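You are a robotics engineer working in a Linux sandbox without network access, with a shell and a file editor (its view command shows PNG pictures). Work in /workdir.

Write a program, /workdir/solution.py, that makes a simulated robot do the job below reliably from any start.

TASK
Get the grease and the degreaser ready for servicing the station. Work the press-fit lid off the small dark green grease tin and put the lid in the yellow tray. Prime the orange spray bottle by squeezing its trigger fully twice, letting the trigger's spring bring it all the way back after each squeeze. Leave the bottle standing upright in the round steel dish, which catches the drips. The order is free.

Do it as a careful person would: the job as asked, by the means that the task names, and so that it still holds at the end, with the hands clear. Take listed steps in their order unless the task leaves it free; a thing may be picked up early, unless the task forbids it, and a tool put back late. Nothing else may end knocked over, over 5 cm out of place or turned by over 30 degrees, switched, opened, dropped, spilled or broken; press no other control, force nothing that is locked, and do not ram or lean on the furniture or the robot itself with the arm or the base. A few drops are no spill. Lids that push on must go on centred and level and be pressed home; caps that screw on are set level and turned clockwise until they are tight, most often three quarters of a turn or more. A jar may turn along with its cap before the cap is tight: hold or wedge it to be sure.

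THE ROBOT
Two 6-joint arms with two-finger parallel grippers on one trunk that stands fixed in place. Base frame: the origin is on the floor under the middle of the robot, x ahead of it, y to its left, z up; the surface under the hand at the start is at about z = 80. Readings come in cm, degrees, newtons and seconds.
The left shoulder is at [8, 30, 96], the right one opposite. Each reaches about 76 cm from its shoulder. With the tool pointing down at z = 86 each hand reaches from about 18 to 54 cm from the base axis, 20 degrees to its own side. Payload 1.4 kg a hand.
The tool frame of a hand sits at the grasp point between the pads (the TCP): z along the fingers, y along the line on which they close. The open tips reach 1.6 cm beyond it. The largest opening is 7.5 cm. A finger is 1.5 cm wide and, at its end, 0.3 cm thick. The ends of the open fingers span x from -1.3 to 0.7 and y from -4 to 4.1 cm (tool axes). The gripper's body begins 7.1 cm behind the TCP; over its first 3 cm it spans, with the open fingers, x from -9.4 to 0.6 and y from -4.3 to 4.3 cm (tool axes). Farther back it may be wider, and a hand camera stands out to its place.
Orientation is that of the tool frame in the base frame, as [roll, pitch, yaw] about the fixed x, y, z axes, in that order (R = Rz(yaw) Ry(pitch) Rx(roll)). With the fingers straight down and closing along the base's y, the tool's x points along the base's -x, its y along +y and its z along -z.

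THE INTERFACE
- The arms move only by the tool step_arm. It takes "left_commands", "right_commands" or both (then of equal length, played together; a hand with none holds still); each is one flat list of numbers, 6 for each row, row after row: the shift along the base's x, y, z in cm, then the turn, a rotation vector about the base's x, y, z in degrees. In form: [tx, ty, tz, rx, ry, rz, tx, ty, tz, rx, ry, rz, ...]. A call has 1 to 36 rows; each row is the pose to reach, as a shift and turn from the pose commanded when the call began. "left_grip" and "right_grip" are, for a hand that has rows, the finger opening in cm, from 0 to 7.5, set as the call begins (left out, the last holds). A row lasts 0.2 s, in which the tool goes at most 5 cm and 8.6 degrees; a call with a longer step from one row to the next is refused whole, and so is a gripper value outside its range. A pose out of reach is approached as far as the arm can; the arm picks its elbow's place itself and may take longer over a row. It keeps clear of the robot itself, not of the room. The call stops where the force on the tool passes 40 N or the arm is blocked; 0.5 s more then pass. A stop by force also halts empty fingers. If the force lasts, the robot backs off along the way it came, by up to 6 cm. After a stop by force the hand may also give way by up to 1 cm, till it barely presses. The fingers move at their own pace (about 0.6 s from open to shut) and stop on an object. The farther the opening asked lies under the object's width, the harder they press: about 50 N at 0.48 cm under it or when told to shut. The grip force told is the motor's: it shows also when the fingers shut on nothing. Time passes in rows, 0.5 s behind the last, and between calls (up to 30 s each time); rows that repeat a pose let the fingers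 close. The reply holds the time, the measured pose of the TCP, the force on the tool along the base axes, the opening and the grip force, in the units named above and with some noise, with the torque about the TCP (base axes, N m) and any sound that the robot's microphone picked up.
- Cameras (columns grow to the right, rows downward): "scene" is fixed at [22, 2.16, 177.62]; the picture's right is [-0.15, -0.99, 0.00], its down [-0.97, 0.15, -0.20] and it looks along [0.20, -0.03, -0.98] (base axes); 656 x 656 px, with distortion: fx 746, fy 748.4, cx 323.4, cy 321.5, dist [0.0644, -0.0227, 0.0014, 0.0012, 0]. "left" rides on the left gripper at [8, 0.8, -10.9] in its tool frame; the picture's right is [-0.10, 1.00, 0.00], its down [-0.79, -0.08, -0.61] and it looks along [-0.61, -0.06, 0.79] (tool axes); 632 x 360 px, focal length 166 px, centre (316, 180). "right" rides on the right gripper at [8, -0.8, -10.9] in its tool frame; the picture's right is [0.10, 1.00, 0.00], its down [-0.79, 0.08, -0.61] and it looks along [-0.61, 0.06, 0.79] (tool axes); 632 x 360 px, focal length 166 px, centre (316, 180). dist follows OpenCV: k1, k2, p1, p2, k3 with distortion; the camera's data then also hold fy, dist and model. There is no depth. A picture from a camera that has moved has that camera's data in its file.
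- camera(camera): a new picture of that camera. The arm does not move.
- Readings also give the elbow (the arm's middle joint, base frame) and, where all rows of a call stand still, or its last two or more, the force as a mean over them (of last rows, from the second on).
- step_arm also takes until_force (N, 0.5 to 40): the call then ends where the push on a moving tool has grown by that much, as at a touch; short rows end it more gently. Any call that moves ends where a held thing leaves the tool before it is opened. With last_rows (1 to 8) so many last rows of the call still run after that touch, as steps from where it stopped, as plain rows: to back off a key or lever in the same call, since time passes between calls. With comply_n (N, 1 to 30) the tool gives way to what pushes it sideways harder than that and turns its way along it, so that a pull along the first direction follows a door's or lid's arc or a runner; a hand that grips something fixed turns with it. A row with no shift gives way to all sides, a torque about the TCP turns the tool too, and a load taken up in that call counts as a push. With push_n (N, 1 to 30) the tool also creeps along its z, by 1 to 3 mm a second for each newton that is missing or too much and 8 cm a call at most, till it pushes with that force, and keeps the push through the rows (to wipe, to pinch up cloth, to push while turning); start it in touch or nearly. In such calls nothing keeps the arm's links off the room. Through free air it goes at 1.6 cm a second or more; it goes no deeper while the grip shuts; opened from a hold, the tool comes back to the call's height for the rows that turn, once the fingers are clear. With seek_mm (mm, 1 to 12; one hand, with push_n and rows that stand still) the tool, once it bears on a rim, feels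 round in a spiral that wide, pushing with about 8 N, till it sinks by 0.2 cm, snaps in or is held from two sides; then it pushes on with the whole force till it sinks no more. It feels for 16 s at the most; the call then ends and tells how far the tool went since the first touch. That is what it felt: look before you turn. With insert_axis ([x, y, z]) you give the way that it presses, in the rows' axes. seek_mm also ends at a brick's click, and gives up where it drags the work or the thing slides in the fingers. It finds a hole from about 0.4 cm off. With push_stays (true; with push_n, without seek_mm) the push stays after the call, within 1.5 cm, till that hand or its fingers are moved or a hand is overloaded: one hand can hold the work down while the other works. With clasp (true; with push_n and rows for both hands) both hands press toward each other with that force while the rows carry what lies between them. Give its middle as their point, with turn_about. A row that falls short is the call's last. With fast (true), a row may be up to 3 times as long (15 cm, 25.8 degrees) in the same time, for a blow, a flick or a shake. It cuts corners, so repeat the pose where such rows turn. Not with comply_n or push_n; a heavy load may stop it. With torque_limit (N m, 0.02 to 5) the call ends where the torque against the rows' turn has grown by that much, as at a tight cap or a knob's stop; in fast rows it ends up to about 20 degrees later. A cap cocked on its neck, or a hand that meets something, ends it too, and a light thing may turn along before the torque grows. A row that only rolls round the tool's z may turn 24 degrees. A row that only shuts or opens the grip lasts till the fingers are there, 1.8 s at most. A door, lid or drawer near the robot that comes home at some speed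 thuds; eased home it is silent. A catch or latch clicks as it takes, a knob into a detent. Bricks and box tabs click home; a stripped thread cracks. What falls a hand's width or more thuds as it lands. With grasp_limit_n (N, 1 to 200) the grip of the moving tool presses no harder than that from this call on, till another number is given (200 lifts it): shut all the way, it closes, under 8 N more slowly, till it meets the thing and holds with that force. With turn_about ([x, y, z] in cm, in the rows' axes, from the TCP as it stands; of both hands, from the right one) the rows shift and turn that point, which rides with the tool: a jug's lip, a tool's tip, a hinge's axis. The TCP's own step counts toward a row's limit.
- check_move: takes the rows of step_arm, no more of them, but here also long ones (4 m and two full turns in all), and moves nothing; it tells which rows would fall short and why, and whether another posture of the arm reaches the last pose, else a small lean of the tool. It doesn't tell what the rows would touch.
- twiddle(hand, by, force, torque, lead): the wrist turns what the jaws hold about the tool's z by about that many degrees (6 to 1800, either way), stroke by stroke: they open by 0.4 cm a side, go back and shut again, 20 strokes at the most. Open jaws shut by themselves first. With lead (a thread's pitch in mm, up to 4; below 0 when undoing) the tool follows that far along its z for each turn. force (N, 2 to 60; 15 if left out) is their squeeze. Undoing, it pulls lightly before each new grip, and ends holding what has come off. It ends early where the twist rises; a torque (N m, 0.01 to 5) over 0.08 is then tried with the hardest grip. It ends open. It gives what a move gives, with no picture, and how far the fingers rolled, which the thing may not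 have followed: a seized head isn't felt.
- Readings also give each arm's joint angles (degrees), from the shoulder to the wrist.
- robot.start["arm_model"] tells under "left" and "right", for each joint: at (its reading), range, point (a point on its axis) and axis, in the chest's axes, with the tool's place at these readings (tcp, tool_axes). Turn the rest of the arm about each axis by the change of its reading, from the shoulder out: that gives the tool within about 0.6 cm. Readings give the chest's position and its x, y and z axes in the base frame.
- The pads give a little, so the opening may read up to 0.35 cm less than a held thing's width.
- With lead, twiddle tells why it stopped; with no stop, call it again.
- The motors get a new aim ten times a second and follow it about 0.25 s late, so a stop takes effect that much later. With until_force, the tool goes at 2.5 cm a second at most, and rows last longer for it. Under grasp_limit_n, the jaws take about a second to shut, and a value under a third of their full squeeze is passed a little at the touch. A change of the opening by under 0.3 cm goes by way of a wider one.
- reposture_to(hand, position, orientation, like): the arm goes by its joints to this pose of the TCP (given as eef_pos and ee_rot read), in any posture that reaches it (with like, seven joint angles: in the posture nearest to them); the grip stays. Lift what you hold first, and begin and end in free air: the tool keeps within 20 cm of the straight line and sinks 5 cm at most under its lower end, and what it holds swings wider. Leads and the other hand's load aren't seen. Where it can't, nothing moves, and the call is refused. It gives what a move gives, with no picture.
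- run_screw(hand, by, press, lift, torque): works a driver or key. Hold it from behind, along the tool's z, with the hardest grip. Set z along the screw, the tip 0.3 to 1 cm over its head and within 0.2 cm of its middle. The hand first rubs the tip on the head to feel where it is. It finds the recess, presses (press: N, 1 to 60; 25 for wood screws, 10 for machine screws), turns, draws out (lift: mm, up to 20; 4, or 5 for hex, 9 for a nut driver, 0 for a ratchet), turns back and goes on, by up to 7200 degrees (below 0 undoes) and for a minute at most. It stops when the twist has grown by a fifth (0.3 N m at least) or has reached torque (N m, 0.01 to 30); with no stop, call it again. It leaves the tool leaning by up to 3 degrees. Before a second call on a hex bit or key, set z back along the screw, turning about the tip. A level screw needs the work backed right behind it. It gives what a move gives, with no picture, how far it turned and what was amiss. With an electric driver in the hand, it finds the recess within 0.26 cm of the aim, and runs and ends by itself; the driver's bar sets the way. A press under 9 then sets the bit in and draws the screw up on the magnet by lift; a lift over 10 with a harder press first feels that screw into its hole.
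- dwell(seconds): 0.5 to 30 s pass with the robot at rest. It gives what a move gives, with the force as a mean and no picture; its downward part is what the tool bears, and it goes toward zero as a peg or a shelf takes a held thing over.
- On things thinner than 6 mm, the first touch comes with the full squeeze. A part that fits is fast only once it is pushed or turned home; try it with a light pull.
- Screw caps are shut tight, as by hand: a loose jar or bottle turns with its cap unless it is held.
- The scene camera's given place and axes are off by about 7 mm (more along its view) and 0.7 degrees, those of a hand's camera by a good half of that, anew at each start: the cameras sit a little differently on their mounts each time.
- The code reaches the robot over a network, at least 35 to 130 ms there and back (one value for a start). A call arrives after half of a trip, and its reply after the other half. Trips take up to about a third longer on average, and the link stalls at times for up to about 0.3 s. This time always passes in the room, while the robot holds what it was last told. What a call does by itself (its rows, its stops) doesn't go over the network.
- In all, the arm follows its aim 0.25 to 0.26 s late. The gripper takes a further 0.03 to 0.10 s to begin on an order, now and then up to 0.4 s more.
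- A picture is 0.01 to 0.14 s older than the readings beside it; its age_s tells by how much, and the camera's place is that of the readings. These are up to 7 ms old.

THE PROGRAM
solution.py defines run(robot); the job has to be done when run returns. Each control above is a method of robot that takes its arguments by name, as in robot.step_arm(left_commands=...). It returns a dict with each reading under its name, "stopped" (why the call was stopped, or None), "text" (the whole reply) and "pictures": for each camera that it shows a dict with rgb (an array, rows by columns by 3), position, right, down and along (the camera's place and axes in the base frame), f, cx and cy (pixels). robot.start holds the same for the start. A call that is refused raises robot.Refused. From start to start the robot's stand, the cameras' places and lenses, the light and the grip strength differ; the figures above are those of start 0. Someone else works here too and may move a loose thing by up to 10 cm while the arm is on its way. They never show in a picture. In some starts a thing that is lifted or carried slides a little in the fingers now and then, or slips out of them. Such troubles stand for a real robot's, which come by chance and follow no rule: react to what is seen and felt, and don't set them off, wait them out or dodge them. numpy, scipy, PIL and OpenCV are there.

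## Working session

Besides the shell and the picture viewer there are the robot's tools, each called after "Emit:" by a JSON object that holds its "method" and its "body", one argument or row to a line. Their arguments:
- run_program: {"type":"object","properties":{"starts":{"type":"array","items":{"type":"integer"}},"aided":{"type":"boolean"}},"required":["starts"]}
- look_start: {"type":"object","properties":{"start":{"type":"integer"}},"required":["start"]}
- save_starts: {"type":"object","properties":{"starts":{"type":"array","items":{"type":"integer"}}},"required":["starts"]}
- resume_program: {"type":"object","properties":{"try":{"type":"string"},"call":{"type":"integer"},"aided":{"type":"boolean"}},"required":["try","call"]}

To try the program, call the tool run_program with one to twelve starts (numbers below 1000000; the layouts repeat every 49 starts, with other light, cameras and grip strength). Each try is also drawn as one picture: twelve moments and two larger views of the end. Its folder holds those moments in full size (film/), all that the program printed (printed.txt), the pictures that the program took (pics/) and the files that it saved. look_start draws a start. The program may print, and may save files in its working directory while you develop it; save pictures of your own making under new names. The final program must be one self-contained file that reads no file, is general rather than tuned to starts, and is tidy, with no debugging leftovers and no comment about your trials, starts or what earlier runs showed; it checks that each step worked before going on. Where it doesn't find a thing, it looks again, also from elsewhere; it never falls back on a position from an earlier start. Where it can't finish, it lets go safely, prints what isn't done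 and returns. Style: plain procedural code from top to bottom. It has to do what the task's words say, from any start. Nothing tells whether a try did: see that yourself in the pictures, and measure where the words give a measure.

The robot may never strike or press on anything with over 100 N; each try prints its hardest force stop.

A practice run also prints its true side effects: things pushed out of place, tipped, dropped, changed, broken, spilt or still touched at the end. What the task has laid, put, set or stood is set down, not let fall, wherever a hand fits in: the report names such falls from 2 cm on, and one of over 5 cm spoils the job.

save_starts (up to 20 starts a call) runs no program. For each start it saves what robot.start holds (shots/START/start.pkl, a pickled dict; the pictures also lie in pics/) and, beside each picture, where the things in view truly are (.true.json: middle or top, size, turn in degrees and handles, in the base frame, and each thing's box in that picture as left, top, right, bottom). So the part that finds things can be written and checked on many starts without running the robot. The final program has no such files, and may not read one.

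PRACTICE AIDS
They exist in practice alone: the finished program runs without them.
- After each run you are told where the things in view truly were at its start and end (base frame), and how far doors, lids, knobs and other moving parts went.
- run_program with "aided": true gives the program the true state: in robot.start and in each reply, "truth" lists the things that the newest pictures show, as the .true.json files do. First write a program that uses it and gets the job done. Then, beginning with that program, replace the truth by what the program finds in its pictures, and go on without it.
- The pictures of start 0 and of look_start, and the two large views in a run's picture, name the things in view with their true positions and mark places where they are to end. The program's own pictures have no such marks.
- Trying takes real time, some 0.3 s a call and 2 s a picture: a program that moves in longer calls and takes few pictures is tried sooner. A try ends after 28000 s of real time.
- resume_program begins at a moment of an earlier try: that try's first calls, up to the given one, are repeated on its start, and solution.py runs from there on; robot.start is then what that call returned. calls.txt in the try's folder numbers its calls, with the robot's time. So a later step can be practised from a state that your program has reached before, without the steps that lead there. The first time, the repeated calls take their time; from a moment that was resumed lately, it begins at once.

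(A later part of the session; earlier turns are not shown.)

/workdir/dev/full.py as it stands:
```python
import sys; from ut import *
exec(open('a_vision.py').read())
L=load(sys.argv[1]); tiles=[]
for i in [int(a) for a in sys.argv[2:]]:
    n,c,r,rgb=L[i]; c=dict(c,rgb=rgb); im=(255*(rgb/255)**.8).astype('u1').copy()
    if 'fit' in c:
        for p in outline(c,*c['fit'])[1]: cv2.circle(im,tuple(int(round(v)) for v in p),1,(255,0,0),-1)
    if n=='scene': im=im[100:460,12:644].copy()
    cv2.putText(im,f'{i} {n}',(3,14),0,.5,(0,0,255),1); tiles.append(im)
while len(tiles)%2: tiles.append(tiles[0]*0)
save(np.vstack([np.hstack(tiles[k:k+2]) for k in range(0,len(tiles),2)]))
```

```bash
cd /workdir/dev; cat a_vision.py
```

```text
"""Prime the spray bottle in the steel dish, and put the grease tin's lid in the yellow tray.

The scene camera finds things roughly. Each hand then closes in by its own camera, fitting a model of
the thing to the picture. Lengths are in cm and angles in degrees; a pose is a place and a 3 x 3 turn.
"""
import cv2
import numpy as np
from scipy.optimize import least_squares
from scipy.spatial.transform import Rotation

BENCH = 80.0
UP = np.array([0.0, 0.0, 1.0])


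# Shapes

def turn(vector):
    return Rotation.from_rotvec(np.asarray(vector, float), degrees=True).as_matrix()


def ring(z, radius, other=None, squareness=2.0):
    angle = np.linspace(0, 2 * np.pi, 32, endpoint=False)
    c, s = np.cos(angle), np.sin(angle)
    size = (np.abs(c) ** squareness + np.abs(s) ** squareness) ** (-1 / squareness)
    return np.c_[radius * c * size, (other or radius) * s * size, np.full(32, z)]


def solid(*rings):
    return np.vstack([ring(*sizes) for sizes in rings])


def slab(profile, half_width):
    return np.array([[x, y, z] for x, z in profile for y in (-half_width, half_width)], float)


def grid(half, step):
    axes = [np.arange(-int(size / step), int(size / step) + 1) * step for size in half]
    return np.stack(np.meshgrid(*axes, indexing="ij"), -1).reshape(-1, len(half))


# Each model is a list of convex parts, with its origin under its middle. The bottle sprays along its x.
BOTTLE = [solid((0.1, 3.8, 2.25, 2.55), (0.6, 4.11, 2.6, 2.55), (7.8, 4.11, 2.6, 2.55),
                (8.65, 3.88, 2.35, 2.55), (14.0, 1.31)),
          solid((13.8, 1.31), (16.6, 1.31)),
          solid((16.4, 1.6), (18.25, 1.6)),
          solid((18.0, 0.95), (20.0, 0.95)),
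          slab([(4.4, 20.77), (5.75, 20.77), (5.75, 22.16), (4.4, 22.16)], 0.75),
          slab([(3.2, 20.3), (3.9, 20.3), (4.65, 17.45), (3.95, 17.45)], 0.55),
          slab([(4.65, 17.45), (3.95, 17.45), (3.73, 15.55), (4.33, 15.55)], 0.55)]
WHITE_HEAD = [slab([(-1.5, 19.8), (1.3, 19.8), (4.4, 20.5), (4.4, 22.5), (-1.5, 22.5)], 1.2),
              slab([(-1.5, 19.8), (-1.5, 22.5), (-2.8, 22), (-3.9, 19.2), (-3.2, 18.9)], 1.2)]
LID_SEAT = 4.3
LID = [solid((0, 2.35), (0.9, 2.35))]
OPEN_TIN = [solid((0, 2.25), (5, 2.25))]
TIN = OPEN_TIN + [LID[0] + LID_SEAT * UP]
TRAY = [slab([(-5.6, 0), (5.6, 0), (5.6, 1.2), (-5.6, 1.2)], 5.6)]
GREASE = [solid((4.3, 2.05), (4.5, 2.05))]
TRAY_FLOOR, DISH_FLOOR, DISH_RIM = 0.35, 1.4, 4.2


# Pictures

def project(cam, points):
    rel = np.asarray(points, float) - cam["position"]
    depth = np.maximum(rel @ cam["along"], 0.5)
    x, y = rel @ cam["right"] / depth, rel @ cam["down"] / depth
    if "dist" in cam:
        k1, k2, p1, p2, k3 = cam["dist"]
        r2 = np.minimum(x * x + y * y, 1.0)
        gain = 1 + r2 * (k1 + r2 * (k2 + r2 * k3))
        x, y = (x * gain + 2 * p1 * x * y + p2 * (r2 + 2 * x * x),
                y * gain + 2 * p2 * x * y + p1 * (r2 + 2 * y * y))
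    return np.stack([x * cam["f"] + cam["cx"] - 0.5, y * cam.get("fy", cam["f"]) + cam["cy"] - 0.5], -1)


def on_level(cam, pixel, z):
    """The point at height z that a pixel shows."""
    point = np.array([45.0, 0.0, z])
    for _ in range(8):
        at = project(cam, point + np.array([[0, 0, 0], [1, 0, 0], [0, 1, 0]]))
        point[:2] += np.clip(np.linalg.lstsq((at[1:] - at[0]).T, pixel - at[0], rcond=None)[0], -25, 25)
    return point


def sample(image, pixels):
    return cv2.remap(image, pixels[..., 0].astype("f4"), pixels[..., 1].astype("f4"), cv2.INTER_LINEAR)


def blur(image, sigma):
    return cv2.GaussianBlur(image.astype("f4"), (0, 0), sigma)


def colour_mask(cam, name):
    rgb = blur(cam["rgb"], 0.7)
    grey = rgb[::4, ::4].reshape(-1, 3)
    grey = grey[(grey.min(1) > 0.7 * grey.max(1)) & (grey.max(1) < 245) & (grey.max(1) > 40)]
    rgb /= np.median(grey / grey.mean(1, keepdims=True), axis=0)
    hue, saturation, value = cv2.split(cv2.cvtColor(rgb / 255, cv2.COLOR_RGB2HSV))
    if name == "orange":
        return (hue > 10) & (hue < (44 if "dist" in cam else 41)) & (saturation > 0.4) & (value > 0.2)
    if name == "tan":
        return (hue > 30) & (hue < 62) & (saturation > 0.1) & (saturation < 0.5) & (value > 0.35)
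    if name == "yellow":
        return (hue > 41) & (hue < 65) & (saturation > 0.4) & (value > 0.2)
    return (hue > 80) & (hue < 165) & (saturation * value > 0.018) & (saturation > 0.06)


def fine_detail(cam):
    """The picture's lightness without soft shadows."""
    grey = np.log(cam["rgb"].mean(2) + 20)
    return blur(grey - blur(grey, 3), 0.6)


def edge_field(image):
    """The direction across the edges as the cosine and sine of twice its angle, faded where they are weak."""
    gx, gy = cv2.Sobel(image, -1, 1, 0) / 8, cv2.Sobel(image, -1, 0, 1) / 8
    xx, yy, xy = (blur(product, 0.8) for product in (gx * gx, gy * gy, gx * gy))
    return np.dstack([xx - yy, 2 * xy]) / (xx + yy + 0.02 ** 2)[..., None]


def mask_edges(cam, mask, pixels, normals, reach):
    """Distance along each normal to the nearest place where the mask ends (NaN where it does not)."""
    steps = np.arange(-reach - 2, reach + 2.01, 0.5)
    inside = sample(mask.astype("f4"), pixels[:, None] + steps[:, None] * normals[:, None]) > 0.5
    ends = inside[:, 3:-5] & inside[:, 1:-7] & ~inside[:, 4:-4] & ~inside[:, 7:-1]
    middles = steps[3:-5] + 0.25
    fine = middles[np.argmin(np.where(ends, np.abs(middles), 99), 1), None] + np.arange(-2.25, 2.3, 0.5)
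    colours = sample(cam["rgb"].astype("f4"), pixels[:, None] + fine[..., None] * normals[:, None])
    change = np.linalg.norm(np.diff(colours, axis=1), axis=2) ** 2 + 1e-6
    return np.where(ends.any(1), (change * (fine[:, 1:] - 0.25)).sum(1) / change.sum(1), np.nan)


def dark_edges(light, pixels, normals, reach):
    """Distance along each normal to a sharp edge nearby, by preference from dark to light (NaN if none)."""
    steps = np.arange(-reach - 1, reach + 1.01, 0.5)
    track, beside = pixels[:, None] + steps[:, None] * normals[:, None], normals[:, None, ::-1] * [1, -1]
    colours = sum(sample(light, track + offset * beside) for offset in (-1.5, 0, 1.5)) / 3
    rise = colours[:, 2:] - colours[:, :-2]
    change = np.linalg.norm(rise, axis=2) * np.where(rise.sum(2) > 0, 1, 0.3)
    before, at, after, steps = change[:, :-2], change[:, 1:-1], change[:, 2:], steps[2:-2]
    worth = ((at >= before) & (at > after) & (at > 0.05)) * np.sqrt(at) * np.exp(-(steps / reach) ** 2)
    best = np.arange(len(pixels)), worth.argmax(1)
    fine = 0.25 * (after - before)[best] / np.maximum((2 * at - before - after)[best], 1e-6)
    return np.where(worth[best] > 0, steps[best[1]] + fine, np.nan)


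def hull_of(cam, points):
    return cv2.convexHull(project(cam, points).astype("f4"))[:, 0]


def depth_inside(hull, pixels):
    """How far each pixel lies inside a convex outline (below zero outside)."""
    edge = np.roll(hull, -1, 0) - hull
    inward = np.c_[-edge[:, 1], edge[:, 0]] / (np.linalg.norm(edge, axis=1, keepdims=True) + 1e-9)
    return ((pixels[:, None] - hull) * inward).sum(2).min(1)


def outline(cam, parts, place, rot, covers=()):
    """Model points on the outline of the parts that no cover hides, their pixels and outward normals."""
    hulls = [hull_of(cam, part @ rot.T + place) for part in parts]
    covers = [hull_of(cam, cover) for cover in covers]
    height, width = cam["rgb"].shape[:2]
    found = []
    for k, part in enumerate(parts):
        pixels = project(cam, part @ rot.T + place)
        order = cv2.convexHull(pixels.astype("f4"), returnPoints=False)[:, 0]
        after = np.roll(order, -1)
        edge = pixels[after] - pixels[order]
        length = np.linalg.norm(edge, axis=1) + 1e-9
        way = np.r_[0, np.cumsum(length)]
        marks = np.linspace(0, way[-1], int(np.clip(way[-1] / 2, 8, 2000)), endpoint=False)
        side = np.searchsorted(way, marks, "right") - 1
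        share = ((marks - way[side]) / length[side])[:, None]
        points = part[order[side]] * (1 - share) + part[after[side]] * share
        normals = np.c_[edge[side, 1], -edge[side, 0]] / length[side, None]
        rows = np.c_[points, project(cam, points @ rot.T + place), normals]
        rows = rows[(rows[:, 3:5] > 3).all(1) & (rows[:, 3:5] < [width - 4, height - 4]).all(1)]
        rows = rows[::1 + len(rows) // 130]
        for hull in hulls[:k] + hulls[k + 1:]:
            rows = rows[depth_inside(hull, rows[:, 3:5] + 0.7 * rows[:, 5:]) < 0]
        for hull in covers:
            rows = rows[depth_inside(hull, rows[:, 3:5]) < -2]
        found.append(rows)
    found = np.vstack(found)
    return found[:, :3], found[:, 3:5], found[:, 5:]


def can_outline(cam, parts, place, rot, covers):
    """The outline of a cylinder, and the near rim of the end that is in view."""
    points, pixels, normals = outline(cam, parts, place, rot, covers)
    eye = (cam["position"] - place) @ rot[:, 2]
    hull = hull_of(cam, np.vstack(parts) @ rot.T + place)
    for end, outward in ((parts[0][:32], -1), (parts[-1][-32:], 1)):
        if outward * (eye - end[0, 2]) > 0:
            rim, at, out = outline(cam, [end], place, rot, covers)
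            near = depth_inside(hull, at) > 1.5
            points, pixels, normals = np.r_[points, rim[near]], np.r_[pixels, at[near]], np.r_[normals, -out[near]]
    return points, pixels, normals


def spread_along(cam, trace, place, rot):
    """Points spread along a traced outline in the base frame, their normals, and the pixels to a cm there."""
    points, _, normals = trace(place, rot)
    if len(points) == 0:
        points, normals = np.zeros((1, 3)), np.zeros((1, 2))
    pick = np.linspace(0, len(points) - 1, 90).astype(int)
    points = points[pick] @ rot.T + place
    return points, normals[pick], cam["f"] / max((points.mean(0) - cam["position"]) @ cam["along"], 5)


def search(cam, mask, trace, place, rot, half, step, margin=0.5):
    """Try a grid of shifts; gives the score and the place where the outline best parts mask from background."""
    points, normals, scale = spread_along(cam, trace, place, rot)
    out = margin * normals @ np.array([cam["right"], cam["down"]])
    soft, shifts = blur(mask, 0.35 * step * scale), grid(half, step)[:, None]
    drop = sample(soft, project(cam, points - out + shifts)) - sample(soft, project(cam, points + out + shifts))
    return drop.mean(1).max(), place + shifts[drop.mean(1).argmax(), 0]


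def fit_outline(cam, trace, measure, place, rot, middle, lean, reaches, first_turn):
    """Shift a model and turn it about its middle till it lies on the edges; gives the share that fits and its pose."""
    def moved(change):
        turned = turn(change[3:]) @ rot
        return place + change[:3] + middle * (rot - turned)[:, 2], turned

    def misfit(change, points, normals, edges, soft):
        at, turned = moved(change)
        gaps = ((project(cam, points @ turned.T + at) - edges) * normals).sum(1)
        return np.r_[soft * np.sign(gaps) * np.sqrt(np.log1p((gaps / soft) ** 2)),
                     change[:3] / 2, 1.5 * change[3:] / lean]

    change = np.r_[0, 0, 0, first_turn].astype(float)
    for reach in reaches:
        points, pixels, normals = trace(*moved(change))
        offsets = measure(pixels, normals, reach) if len(points) else np.zeros(0)
        hit = np.isfinite(offsets)
        if hit.sum() < 12:
            return 0.0, place, rot
        edges = pixels + normals * offsets[:, None]
        result = least_squares(misfit, change, x_scale=[1, 1, 1, 5, 5, 5], max_nfev=15,
                               args=(points[hit], normals[hit], edges[hit], reach / 4))
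        change = result.x
    return np.exp(-(result.fun[:-6] / 0.7) ** 2).sum() / len(hit), *moved(change)


def fit_coloured(cam, colour, parts, place, rot, half, covers, own=(), yaws=(0,)):
    """Fit a model to a patch of colour near its expected pose; own parts of another colour hide it."""
    mask = colour_mask(cam, colour)

    def trace(at, turned):
        return outline(cam, parts, at, turned, covers + [part @ turned.T + at for part in own])

    def measure(pixels, normals, reach):
        return mask_edges(cam, mask, pixels, normals, reach)

    _, place = search(cam, mask, trace, place, rot, half, 0.5)
    middle, fits = np.vstack(parts)[:, 2].mean(), []
    for yaw in yaws:
        fit = 0.0, place, rot @ turn(yaw * UP)
        for _ in range(3):
            fit = fit_outline(cam, trace, measure, *fit[1:], middle, 5, (12, 8, 5, 3, 2), np.zeros(3))
        fits.append(fit)
    return max(fits, key=lambda fit: fit[0])


def fit_can(cam, parts, place, rot, half, lean, covers, own=()):
    """Fit the tin or its lid by edges, because the glossy faces lose their colour when seen at a slant."""
    light = np.log(blur(cam["rgb"], 0.6) + 20)
    likeness = 0.5 * colour_mask(cam, "green") - light[..., 1] / 0.7
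    field = edge_field(fine_detail(cam))

    def trace(at, turned):
        return can_outline(cam, parts, at, turned, covers + [part @ turned.T + at for part in own])

    def measure(pixels, normals, reach):
        return dark_edges(light, pixels, normals, reach)

    def likely_places(near, size, step, count):
        points, normals, scale = spread_along(cam, trace, near, rot)
        shifts = grid([size] * 3, step)
        at, out = project(cam, points + shifts[:, None]), 0.6 * step * scale * normals
        doubled = np.c_[normals[:, 0] ** 2 - normals[:, 1] ** 2, 2 * normals.prod(1)]
        soft = blur(likeness, 0.3 * step * scale)
        score = ((sample(blur(field, 0.3 * step * scale), at) * doubled).sum(2)
                 + 0.5 * np.clip(sample(soft, at - out) - sample(soft, at + out), -0.3, 1)).mean(1)
        for _ in range(count):
            yield near + shifts[score.argmax()]
            score[np.abs(at - at[score.argmax()]).mean((1, 2)) < 0.4 * scale] = -9

    fits = [fit_outline(cam, trace, measure, fine, rot, parts[0][:, 2].mean(), lean, (5, 3, 2, 2), way * cam["right"])
            for rough in likely_places(place, half, 0.5, 3) for fine in likely_places(rough, 0.75, 0.25, 1)
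            for way in (0, -1.4 * lean, 1.4 * lean)]
    return max(fits, key=lambda fit: fit[0])


def best_match(cam, mask, parts, place, yaws, half, own=(), lowest=0):
    """The (score, place, yaw) at which the outline of an upright model, above its lowest part, fits a mask best."""
    def trace(at, turned):
        points, pixels, normals = outline(cam, parts, at, turned, [part @ turned.T + at for part in own])
        high = points[:, 2] >= lowest
        found = [(points[high], pixels[high], normals[high])]
        if own:
            points, pixels, normals = outline(cam, own, at, turned)
            across = np.max([depth_inside(hull_of(cam, part @ turned.T + at), pixels + 2 * normals)
                             for part in parts], axis=0) > 2
            found.append((points[across], pixels[across], -normals[across]))
        return [np.vstack(arrays) for arrays in zip(*found)]

    for step, margin in ((0.5, 0.5), (0.2, 0.3 if own else 0.5)):
        matches = [search(cam, mask, trace, place, turn(yaw * UP), (half, half, 0), step, margin) + (yaw,)
                   for yaw in yaws]
        score, place, yaw = max(matches, key=lambda match: match[0])
        half, yaws = 0.8, yaw + np.arange(-10, 11, 2) if len(yaws) > 1 else yaws
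    return score, place, yaw


def find_coloured(cam, colour, parts, yaws=(0,), own=(), lowest=0, floor=0):
    """All patches of a colour that look like the model standing on the bench or a floor above it, as (score, place, yaw)."""
    mask = cv2.morphologyEx(colour_mask(cam, colour).astype("u1"), cv2.MORPH_CLOSE, np.ones((5, 5), "u1"))
    finds = []
    _, _, stats, middles = cv2.connectedComponentsWithStats(mask)
    for area, middle in zip(stats[1:, 4], middles[1:]):
        place = on_level(cam, middle, BENCH + floor + parts[0][:, 2].mean() + lowest / 2)
        place[2] = BENCH + floor
        size = cv2.contourArea(hull_of(cam, parts[0] + place))
        if 0.3 * size < area < 2.5 * size and 25 < place[0] < 75 and abs(place[1]) < 48:
            finds.append(best_match(cam, mask, parts, place, yaws, 4, own, lowest))
    return finds


def find_dish(cam, near, within, hidden=False):
    """The place whose rim and floor circles run best along the picture's edges, as (score, place, yaw)."""
    x, y = np.meshgrid(20 + np.arange(256) / 4, -56 + np.arange(448) / 4, indexing="ij")
    down, across = np.mgrid[-34:35, -34:35] / 4
    radius, angle = np.hypot(down, across), 2 * np.arctan2(down, across)
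    fine, score = fine_detail(cam), 0
    clear = cv2.erode(np.ones_like(fine) - hidden, np.ones((7, 7), "u1"))
    for height, size in ((DISH_RIM, 7.4), (0.2, 6.2)):
        pixels = project(cam, np.dstack([x, y, np.full_like(x, BENCH + height)]))
        field = edge_field(sample(fine, pixels)) * sample(clear, pixels)[..., None]
        band = np.exp(-((radius - size) / 0.2) ** 2)
        for part, wave in zip(cv2.split(field), (np.cos(angle), np.sin(angle))):
            score += cv2.filter2D(part, -1, band * wave / band.sum()) / 2
    score *= np.hypot(x - near[0], y - near[1]) < within
    best = np.unravel_index(score.argmax(), score.shape)
    return score[best], np.array([x[best], y[best], BENCH]), 0.0
```

```bash
cd /workdir/dev; ls ../runs/040_start106*/ ../runs/040_start106*/film; sed -n 1,75p ../runs/040_start106*/dbg.txt | cut -c1-330 | grep -n -A14 "see#15"; python3 full.py 040_start106 15 16 17 18 19 28
```

```text
../runs/040_start106/:
calls.txt
dbg.txt
film
film.png
log.pkl
pics
printed.txt
solution.py

../runs/040_start106/film:
00_0s.png
01_39s.png
02_73s.png
03_107s.png
04_128s.png
05_158s.png
06_180s.png
07_198s.png
08_218s.png
09_237s.png
10_240s.png
11_260s.png
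43:see#15 t 57.1 r bottle [ 48.42 -28.04  85.88] [5.88 0.61] 99 | 0.65 d 0.3 tip [ 0.07  0.34 17.21] w 3.27  
44-watch 0.52 0.43 [ 51. -28.  80.] 
45-note       r t 62.6 p [48.75, -27.11, 98.84] F [0.4, -0.4, -3.9] w 3.27 38.8 q [19, 13, 149, -81, 132, -4]  ['right hand out of reach, approached as far as the arm can: row 10 (row 10: joint 4 at its end (1 is at the shoulder); short by 0.7 cm and 1.0 degrees)']
46-mv r 62.6 n 7 by [-0.22 -0.15 -9.89] [-2.9  7.4 -3.4] lag [-0.1  0.  -1.1  0.4  0.7 -0.2] p [ 48.75 -27.11  98.84] q [19.1, 13.3, 148.9, -81.0, 131.8, -3.8] w 3.27
47-see#17 t 62.6 r bottle [ 49.98 -27.98  81.79] [1.41 0.77] 91 | 0.64 d 0.4 tip [ 0.02  0.2  17.23] w 3.27  
48-mv r 66.1 n 1 by [0. 0. 0.] [0 0 0] lag [-0.2 -0.  -3.2 -1.6  6.1 -0.1] p [ 48.82 -27.08 100.95] q [19.2, 13.0, 148.7, -86.0, 132.0, -3.7] w 3.58
49-see#18 t 66.1 r bottle [ 48.48 -29.48  80.29] [1.41 0.77] 91 | 0.00 d 2.6 tip [ 1.47 -1.28 21.01] w 3.58  
50-note       r t 67.9 p [49.04, -27.02, 101.76] F [-2.0, 0.6, 0.8] w 3.58 0.0 q [19, 13, 148, -88, 132, -3]  ['right hand out of reach, approached as far as the arm can: row 3 (row 3: joint 4 at its end (1 is at the shoulder); short by 0.6 cm and 1.0 degrees)']
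51-mv r 67.9 n 10 by [ 0.59 -0.47 -3.89] [0 0 0] lag [ 0.2 -0.6 -7.9 -2.3  8.1 -0.4] p [ 49.04 -27.02 101.76] q [19.0, 13.1, 148.1, -87.5, 131.5, -3.4] w 3.58
52-see#19 t 67.9 r bottle [ 48.48 -29.48  80.29] [1.41 0.77] 91 | 0.00 d 2.6 tip [ 1.51 -1.47 21.87] w 3.58  
53-note       r t 69.5 p [49.22, -27.08, 101.19] F [-2.6, -0.6, 1.3] w 3.58 0.0 q [19, 14, 148, -88, 131, -3]  ['right hand out of reach, approached as far as the arm can: row 3 (row 3: joint 4 at its end (1 is at the shoulder); short by 0.6 cm and 1.0 degrees)']
54-mv r 69.5 n 12 by [ 0.78 -0.71 -4.62] [0 0 0] lag [  0.8  -1.2 -12.   -2.3   7.4  -0.7] p [ 49.22 -27.08 101.19] q [18.7, 14.0, 148.1, -87.6, 131.0, -3.0] w 3.58
55-see#20 t 69.5 r bottle [ 48.48 -29.48  80.29] [1.41 0.77] 91 | 0.00 d 2.6 tip [ 1.47 -1.68 21.29] w 3.58  
56-note       r t 71.1 p [49.4, -27.12, 100.79] F [-2.9, -0.8, 0.8] w 3.58 0.1 q [18, 15, 148, -88, 130, -2]  ['right hand out of reach, approached as far as the arm can: row 3 (row 3: joint 4 at its end (1 is at the shoulder); short by 0.5 cm and 1.0 degrees)']
57-mv r 71.1 n 11 by [ 0.62 -0.66 -4.04] [0 0 0] lag [  1.2  -1.8 -15.6  -2.6   7.1  -0.9] p [ 49.4  -27.12 100.79] q [18.3, 14.7, 148.0, -87.5, 130.5, -2.4] w 3.58
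```

View /workdir/z.png

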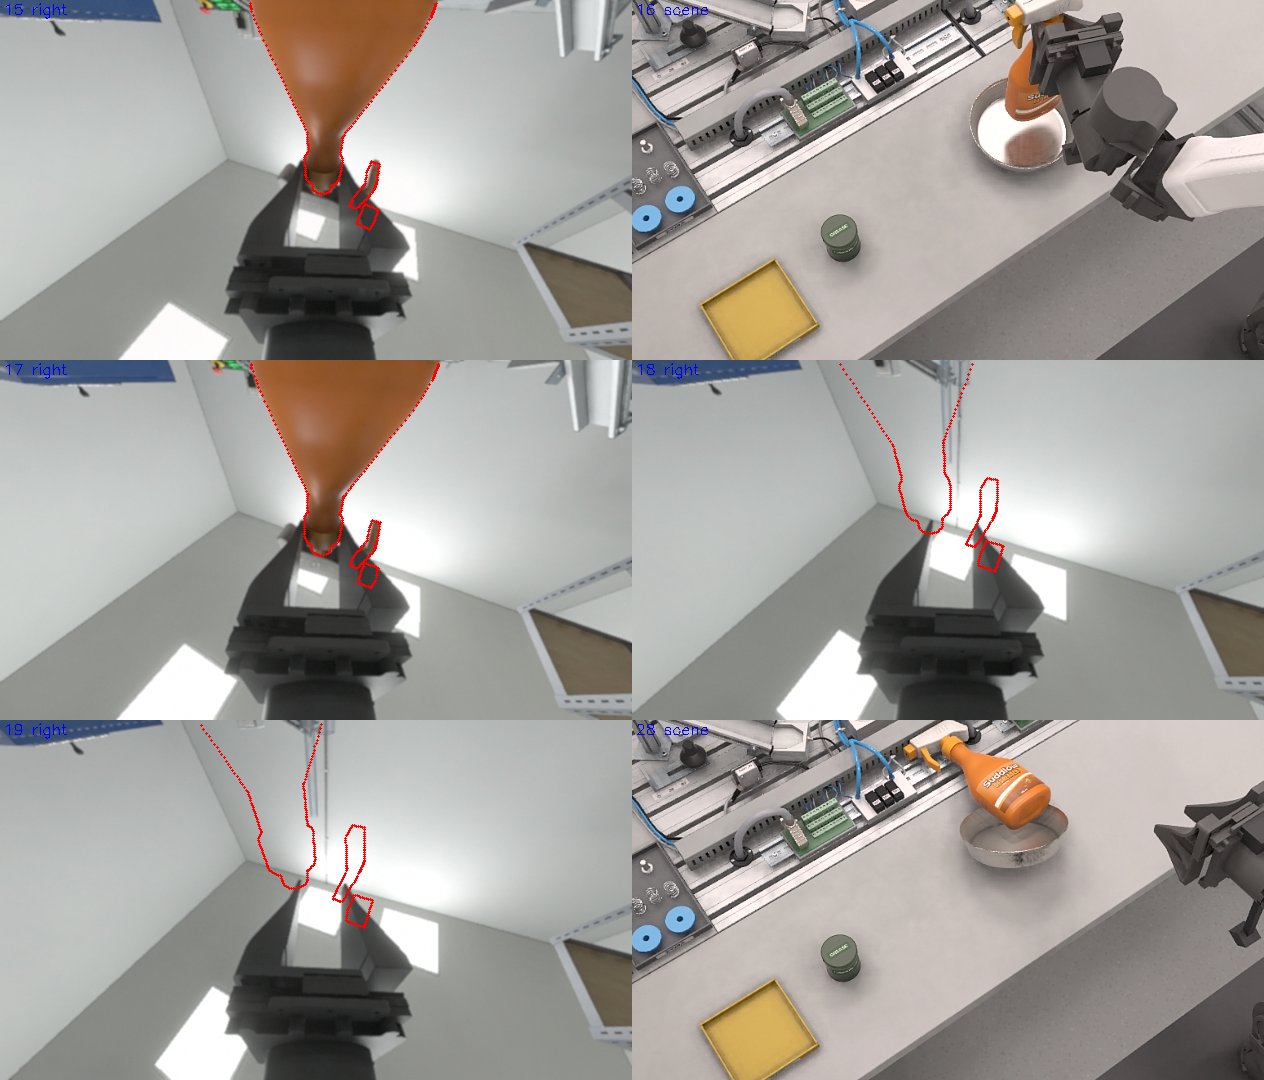

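```bash
cd /workdir/dev; sed -n 1,50p ../runs/040_start106*/dbg.txt | cut -c1-260; grep -v "^t " ../runs/040_start106/printed.txt | head -30
```

```text
calib left [-0.05  0.16 -0.38] 1.00
calib right [ 0.08  0.53 -0.62] 0.98
mv l 2.2 n 5 by [-8.79  3.7  10.44] [ -0.4 -24.7   0. ] lag [-0.4  0.  -0.3 -0.1  0.3 -0.1] p [31.4  33.98 99.3 ] q [-10.0, -16.9, 116.9, 55.0, 85.9, -9.0] w 7.5
mv r 3.6 n 4 by [-6.69 -3.73 10.53] [  0.4 -15.    0.1] lag [-0.4  0.  -0.   0.5  0.2  0.3] p [ 33.36 -34.01  99.02] q [-8.1, -3.6, 105.0, 63.4, 88.4, -7.6] w 7.49
mv r 6.2 n 10 by [-0.36  0.01  0.98] [  0.2 -64.8   0.6] lag [ 0.   0.1 -0.2  0.4  0.1 -0.1] p [ 32.63 -34.05 100.18] q [-20.7, -59.2, 164.6, -4.6, 69.1, -4.4] w 7.49
find#0 dish 0.80 [ 50.5  -27.75  80.  ] 0.0 
find#1 bottle 0.85 [ 47.04 -10.88  80.  ] 88 0.31 [47.08 19.41 80.  ] 225 
mv r 11.0 n 7 by [ 2.84 23.67 -3.71] [ 0.4 -4.1 -2.6] lag [ 0.2  0.3  0.2  0.5 -0.5 -0.2] p [ 35.29 -10.56  96.1 ] q [56.4, -5.6, 156.0, -48.0, 147.6, 10.3] w 4.19
find#2 bottle 0.86 [ 47.08 -10.87  80.  ] 88 0.41 [48.68 15.01 80.  ] 193 
see#3 t 11.0 r bottle [ 45.83 -10.15  78.97] [2.14 0.61] 97 | 0.81 d 1.8 tip [ 0.6   9.58 16.59] w 4.19  
mv r 15.8 n 3 by [ 6.54  0.08 -1.23] [-0.3  1.6  9.2] lag [ 0.2  0.1  0.2  0.2 -0.3  0. ] p [ 41.77 -10.3   94.83] q [41.5, 3.4, 151.2, -54.8, 124.1, 5.5] w 4.19
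mv r 16.9 n 1 by [ 0.06 -0.18  0.04] [-0.3  0.1  0.3] lag [ 0.1  0.1  0.3  0.3 -0.3  0.1] p [ 41.95 -10.45  94.83] q [41.0, 3.4, 151.2, -54.8, 123.3, 5.0] w 4.19
see#4 t 16.9 r bottle [ 45.74 -10.3   79.13] [3.18 0.65] 96 | 0.78 d 0.2 tip [ 0.18  3.08 15.33] w 4.19  
mv r 18.9 n 1 by [1.64 0.13 0.01] [-0.   1.1 -1.7] lag [ 0.2 -0.1 -0.1 -0.   0.5 -0.3] p [ 43.53 -10.2   95.24] q [39.8, 5.3, 147.2, -52.5, 123.4, 5.5] w 4.19
mv r 19.7 n 1 by [ 0.06 -0.12 -0.4 ] [-0.3  0.8 -0.4] lag [ 0.2  0.1  0.   0.3 -0.1 -0.3] p [ 43.61 -10.44  94.68] q [39.4, 5.6, 146.6, -50.3, 123.3, 6.0] w 4.19
mv r 20.6 n 1 by [-0.02  0.12  0.16] [ 0.3 -0.6 -0. ] lag [ 0.1  0.1 -0.1  0.1 -0.2 -0.3] p [ 43.68 -10.36  94.92] q [39.4, 5.6, 146.6, -51.1, 123.4, 6.0] w 4.19
see#5 t 20.6 r bottle [ 45.61 -10.33  79.18] [3.74 0.78] 96 | 0.74 d 0.1 tip [ 0.05  1.37 15.42] w 4.19  
mv r 23.3 n 2 by [ 1.21  0.17 -0.22] [-0.2 -0.1  0. ] lag [ 0.3  0.1  0.2  0.2 -0.6 -0.1] p [ 44.63 -10.24  94.42] q [38.5, 8.1, 144.9, -51.5, 122.6, 5.9] w 4.19
mv r 24.1 n 1 by [0.26 0.05 0.28] [ 0.1 -0.4  0.2] lag [ 0.3  0.1  0.1  0.1 -0.4  0.1] p [ 44.94 -10.15  94.77] q [38.3, 8.4, 144.4, -52.1, 122.5, 5.5] w 4.19
see#6 t 24.1 r bottle [ 45.57 -10.48  79.21] [3.82 1.14] 104 | 0.68 d 0.2 tip [ 0.19  0.04 15.34] w 4.19  
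mv r 26.5 n 1 by [-0.03 -0.35 -0.04] [-0.1  0.2  0.2] lag [ 0.1 -0.2  0.1 -0.2 -0.1 -0.2] p [ 45.12 -10.22  94.78] q [37.7, 8.4, 144.4, -52.1, 121.4, 5.5] w 4.19
mv r 27.3 n 1 by [-0.21 -0.28 -0.05] [-0.3  0.2 -0.3] lag [-0.1 -0.3  0.1 -0.1 -0.  -0.4] p [ 45.09 -10.37  94.69] q [37.7, 8.3, 144.5, -52.1, 121.5, 5.1] w 4.19
mv r 28.1 n 1 by [-0.18 -0.13  0.04] [ 0.2  0.1 -0.2] lag [-0.2 -0.3  0.1  0.1  0.  -0.6] p [ 44.94 -10.48  94.76] q [37.7, 7.9, 144.9, -52.0, 121.5, 5.2] w 4.19
see#7 t 28.1 r bottle [ 45.36 -10.71  79.32] [5.32 2.02] 112 | 0.66 d 0.3 tip [-0.04  0.31 15.23] w 4.19  
mv r 31.1 n 3 by [ 1.22  0.16 -0.13] [ 0.1  0.1 -0.2] lag [ 0.3 -0.1 -0.   0.   0.2 -0.4] p [ 45.7  -10.59  94.76] q [36.8, 9.0, 143.6, -51.9, 121.0, 5.2] w 4.19
mv r 31.9 n 1 by [ 0.46  0.27 -0.13] [-0.   0.2  0.2] lag [ 0.3 -0.   0.   0.1  0.2 -0. ] p [ 46.21 -10.35  94.54] q [36.6, 10.4, 142.3, -51.9, 121.0, 5.2] w 4.19
see#8 t 31.9 r bottle [ 45.65 -10.5   79.37] [5.92 0.93] 101 | 0.66 d 0.4 tip [-0.07 -0.57 15.05] w 4.19  
mv r 35.8 n 1 by [0. 0. 0.] [0 0 0] lag [ 0.2  0.   0.1  0.2 -0.  -0.1] p [ 46.25 -10.38  94.5 ] q [36.5, 10.4, 142.2, -51.6, 120.9, 5.2] w 3.25
grip       r t 35.8 p [46.25, -10.38, 94.5] F [-2.7, -1.0, 0.6] w 3.25 37.8 q [36, 10, 142, -52, 121, 5]  
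see#9 t 35.8 r bottle [ 45.51 -10.6   79.46] [7.01 1.37] 105 | 0.68 d 0.4 tip [-0.12 -0.46 14.95] w 3.25  
mv r 39.2 n 4 by [-0.78  0.3   1.24] [-0.3 -3.5 -9.3] lag [ 0.5  0.1  1.3  0.8 -2.2 -1.2] p [ 45.21 -10.16  94.52] q [41.6, 12.2, 140.8, -51.6, 134.2, 6.4] w 3.25
mv r 40.4 n 3 by [0.26 0.08 2.72] [ 0.6 -2.2 -1.1] lag [ 0.9  0.4  3.8  4.  -5.8 -1. ] p [ 45.08 -10.43  94.76] q [42.1, 11.2, 139.3, -47.0, 136.1, 5.4] w 3.25
mv r 42.0 n 5 by [0.39 0.35 6.48] [ 3.3 -3.6  0.2] lag [ 0.7  0.4  4.5  5.5 -6.7 -0.6] p [ 45.68 -10.08 100.53] q [42.0, 4.1, 134.0, -38.2, 136.3, 4.8] w 3.3
see#10 t 42.0 r bottle [ 43.47 -11.75  83.5 ] [12.5   5.18] 105 | 0.71 d 3.1 tip [-0.03  0.02 17.33] w 3.3  
mv r 45.3 n 3 by [-0.51  0.34  2.89] [ 3.1 -9.4 -9.1] lag [ 0.3  0.4  3.3  5.4 -5.8  0.5] p [ 45.56  -9.77 104.57] q [46.3, 8.9, 132.1, -58.7, 150.3, -5.1] w 3.3
see#11 t 45.3 r bottle [ 46.54 -10.56  87.49] [2.28 1.43] 97 | 0.68 d 0.2 tip [-0.02  0.13 17.2 ] w 3.3  
mv r 48.5 n 1 by [-0.49  0.07 -1.28] [ 0.6  1.5 -1. ] lag [ 0.2  0.4  2.6  5.2 -4.7  0.5] p [ 45.18  -9.64 103.99] q [47.2, 9.7, 132.2, -59.3, 152.3, -4.2] w 3.3
see#12 t 48.5 r bottle [ 45.63 -10.22  86.9 ] [4.54 0.54] 99 | 0.69 d 0.4 tip [ 0.04  0.28 17.22] w 3.3  
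watch 0.47 0.50 [ 50.75 -27.75  80.  ] 
mv r 53.9 n 12 by [  3.27 -17.6   -0.73] [-0.5 -0.9 -3.6] lag [ 0.4  0.2  4.4  3.2 -8.8  0.4] p [ 48.23 -27.08 101.55] q [17.1, -1.7, 146.4, -55.0, 126.1, 2.3] w 3.3
see#14 t 53.9 r bottle [ 47.81 -27.31  84.47] [ 7.24 -1.01] 98 | 0.63 d 0.1 tip [ 0.05  0.25 17.2 ] w 3.3  
mv r 57.1 n 2 by [ 0.26 -0.1   1.69] [-2.  -3.5 -1.7] lag [ 0.5  0.3  4.7  2.7 -9.7  0.2] p [ 48.35 -27.29 102.94] q [17.6, -1.3, 146.2, -59.2, 127.5, -0.9] w 3.27
see#15 t 57.1 r bottle [ 48.42 -28.04  85.88] [5.88 0.61] 99 | 0.65 d 0.3 tip [ 0.07  0.34 17.21] w 3.27  
watch 0.52 0.43 [ 51. -28.  80.] 
note       r t 62.6 p [48.75, -27.11, 98.84] F [0.4, -0.4, -3.9] w 3.27 38.8 q [19, 13, 149, -81, 132, -4]  ['right hand out of reach, approached as far as the arm can: row 10 (row 10: joint 4 at its end (1 is at the shoulder); short by 0.7 cm and 1.0 degrees)
mv r 62.6 n 7 by [-0.22 -0.15 -9.89] [-2.9  7.4 -3.4] lag [-0.1  0.  -1.1  0.4  0.7 -0.2] p [ 48.75 -27.11  98.84] q [19.1, 13.3, 148.9, -81.0, 131.8, -3.8] w 3.27
see#17 t 62.6 r bottle [ 49.98 -27.98  81.79] [1.41 0.77] 91 | 0.64 d 0.4 tip [ 0.02  0.2  17.23] w 3.27  
mv r 66.1 n 1 by [0. 0. 0.] [0 0 0] lag [-0.2 -0.  -3.2 -1.6  6.1 -0.1] p [ 48.82 -27.08 100.95] q [19.2, 13.0, 148.7, -86.0, 132.0, -3.7] w 3.58
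see#18 t 66.1 r bottle [ 48.48 -29.48  80.29] [1.41 0.77] 91 | 0.00 d 2.6 tip [ 1.47 -1.28 21.01] w 3.58  
note       r t 67.9 p [49.04, -27.02, 101.76] F [-2.0, 0.6, 0.8] w 3.58 0.0 q [19, 13, 148, -88, 132, -3]  ['right hand out of reach, approached as far as the arm can: row 3 (row 3: joint 4 at its end (1 is at the shoulder); short by 0.6 cm and 1.0 degrees)']
```

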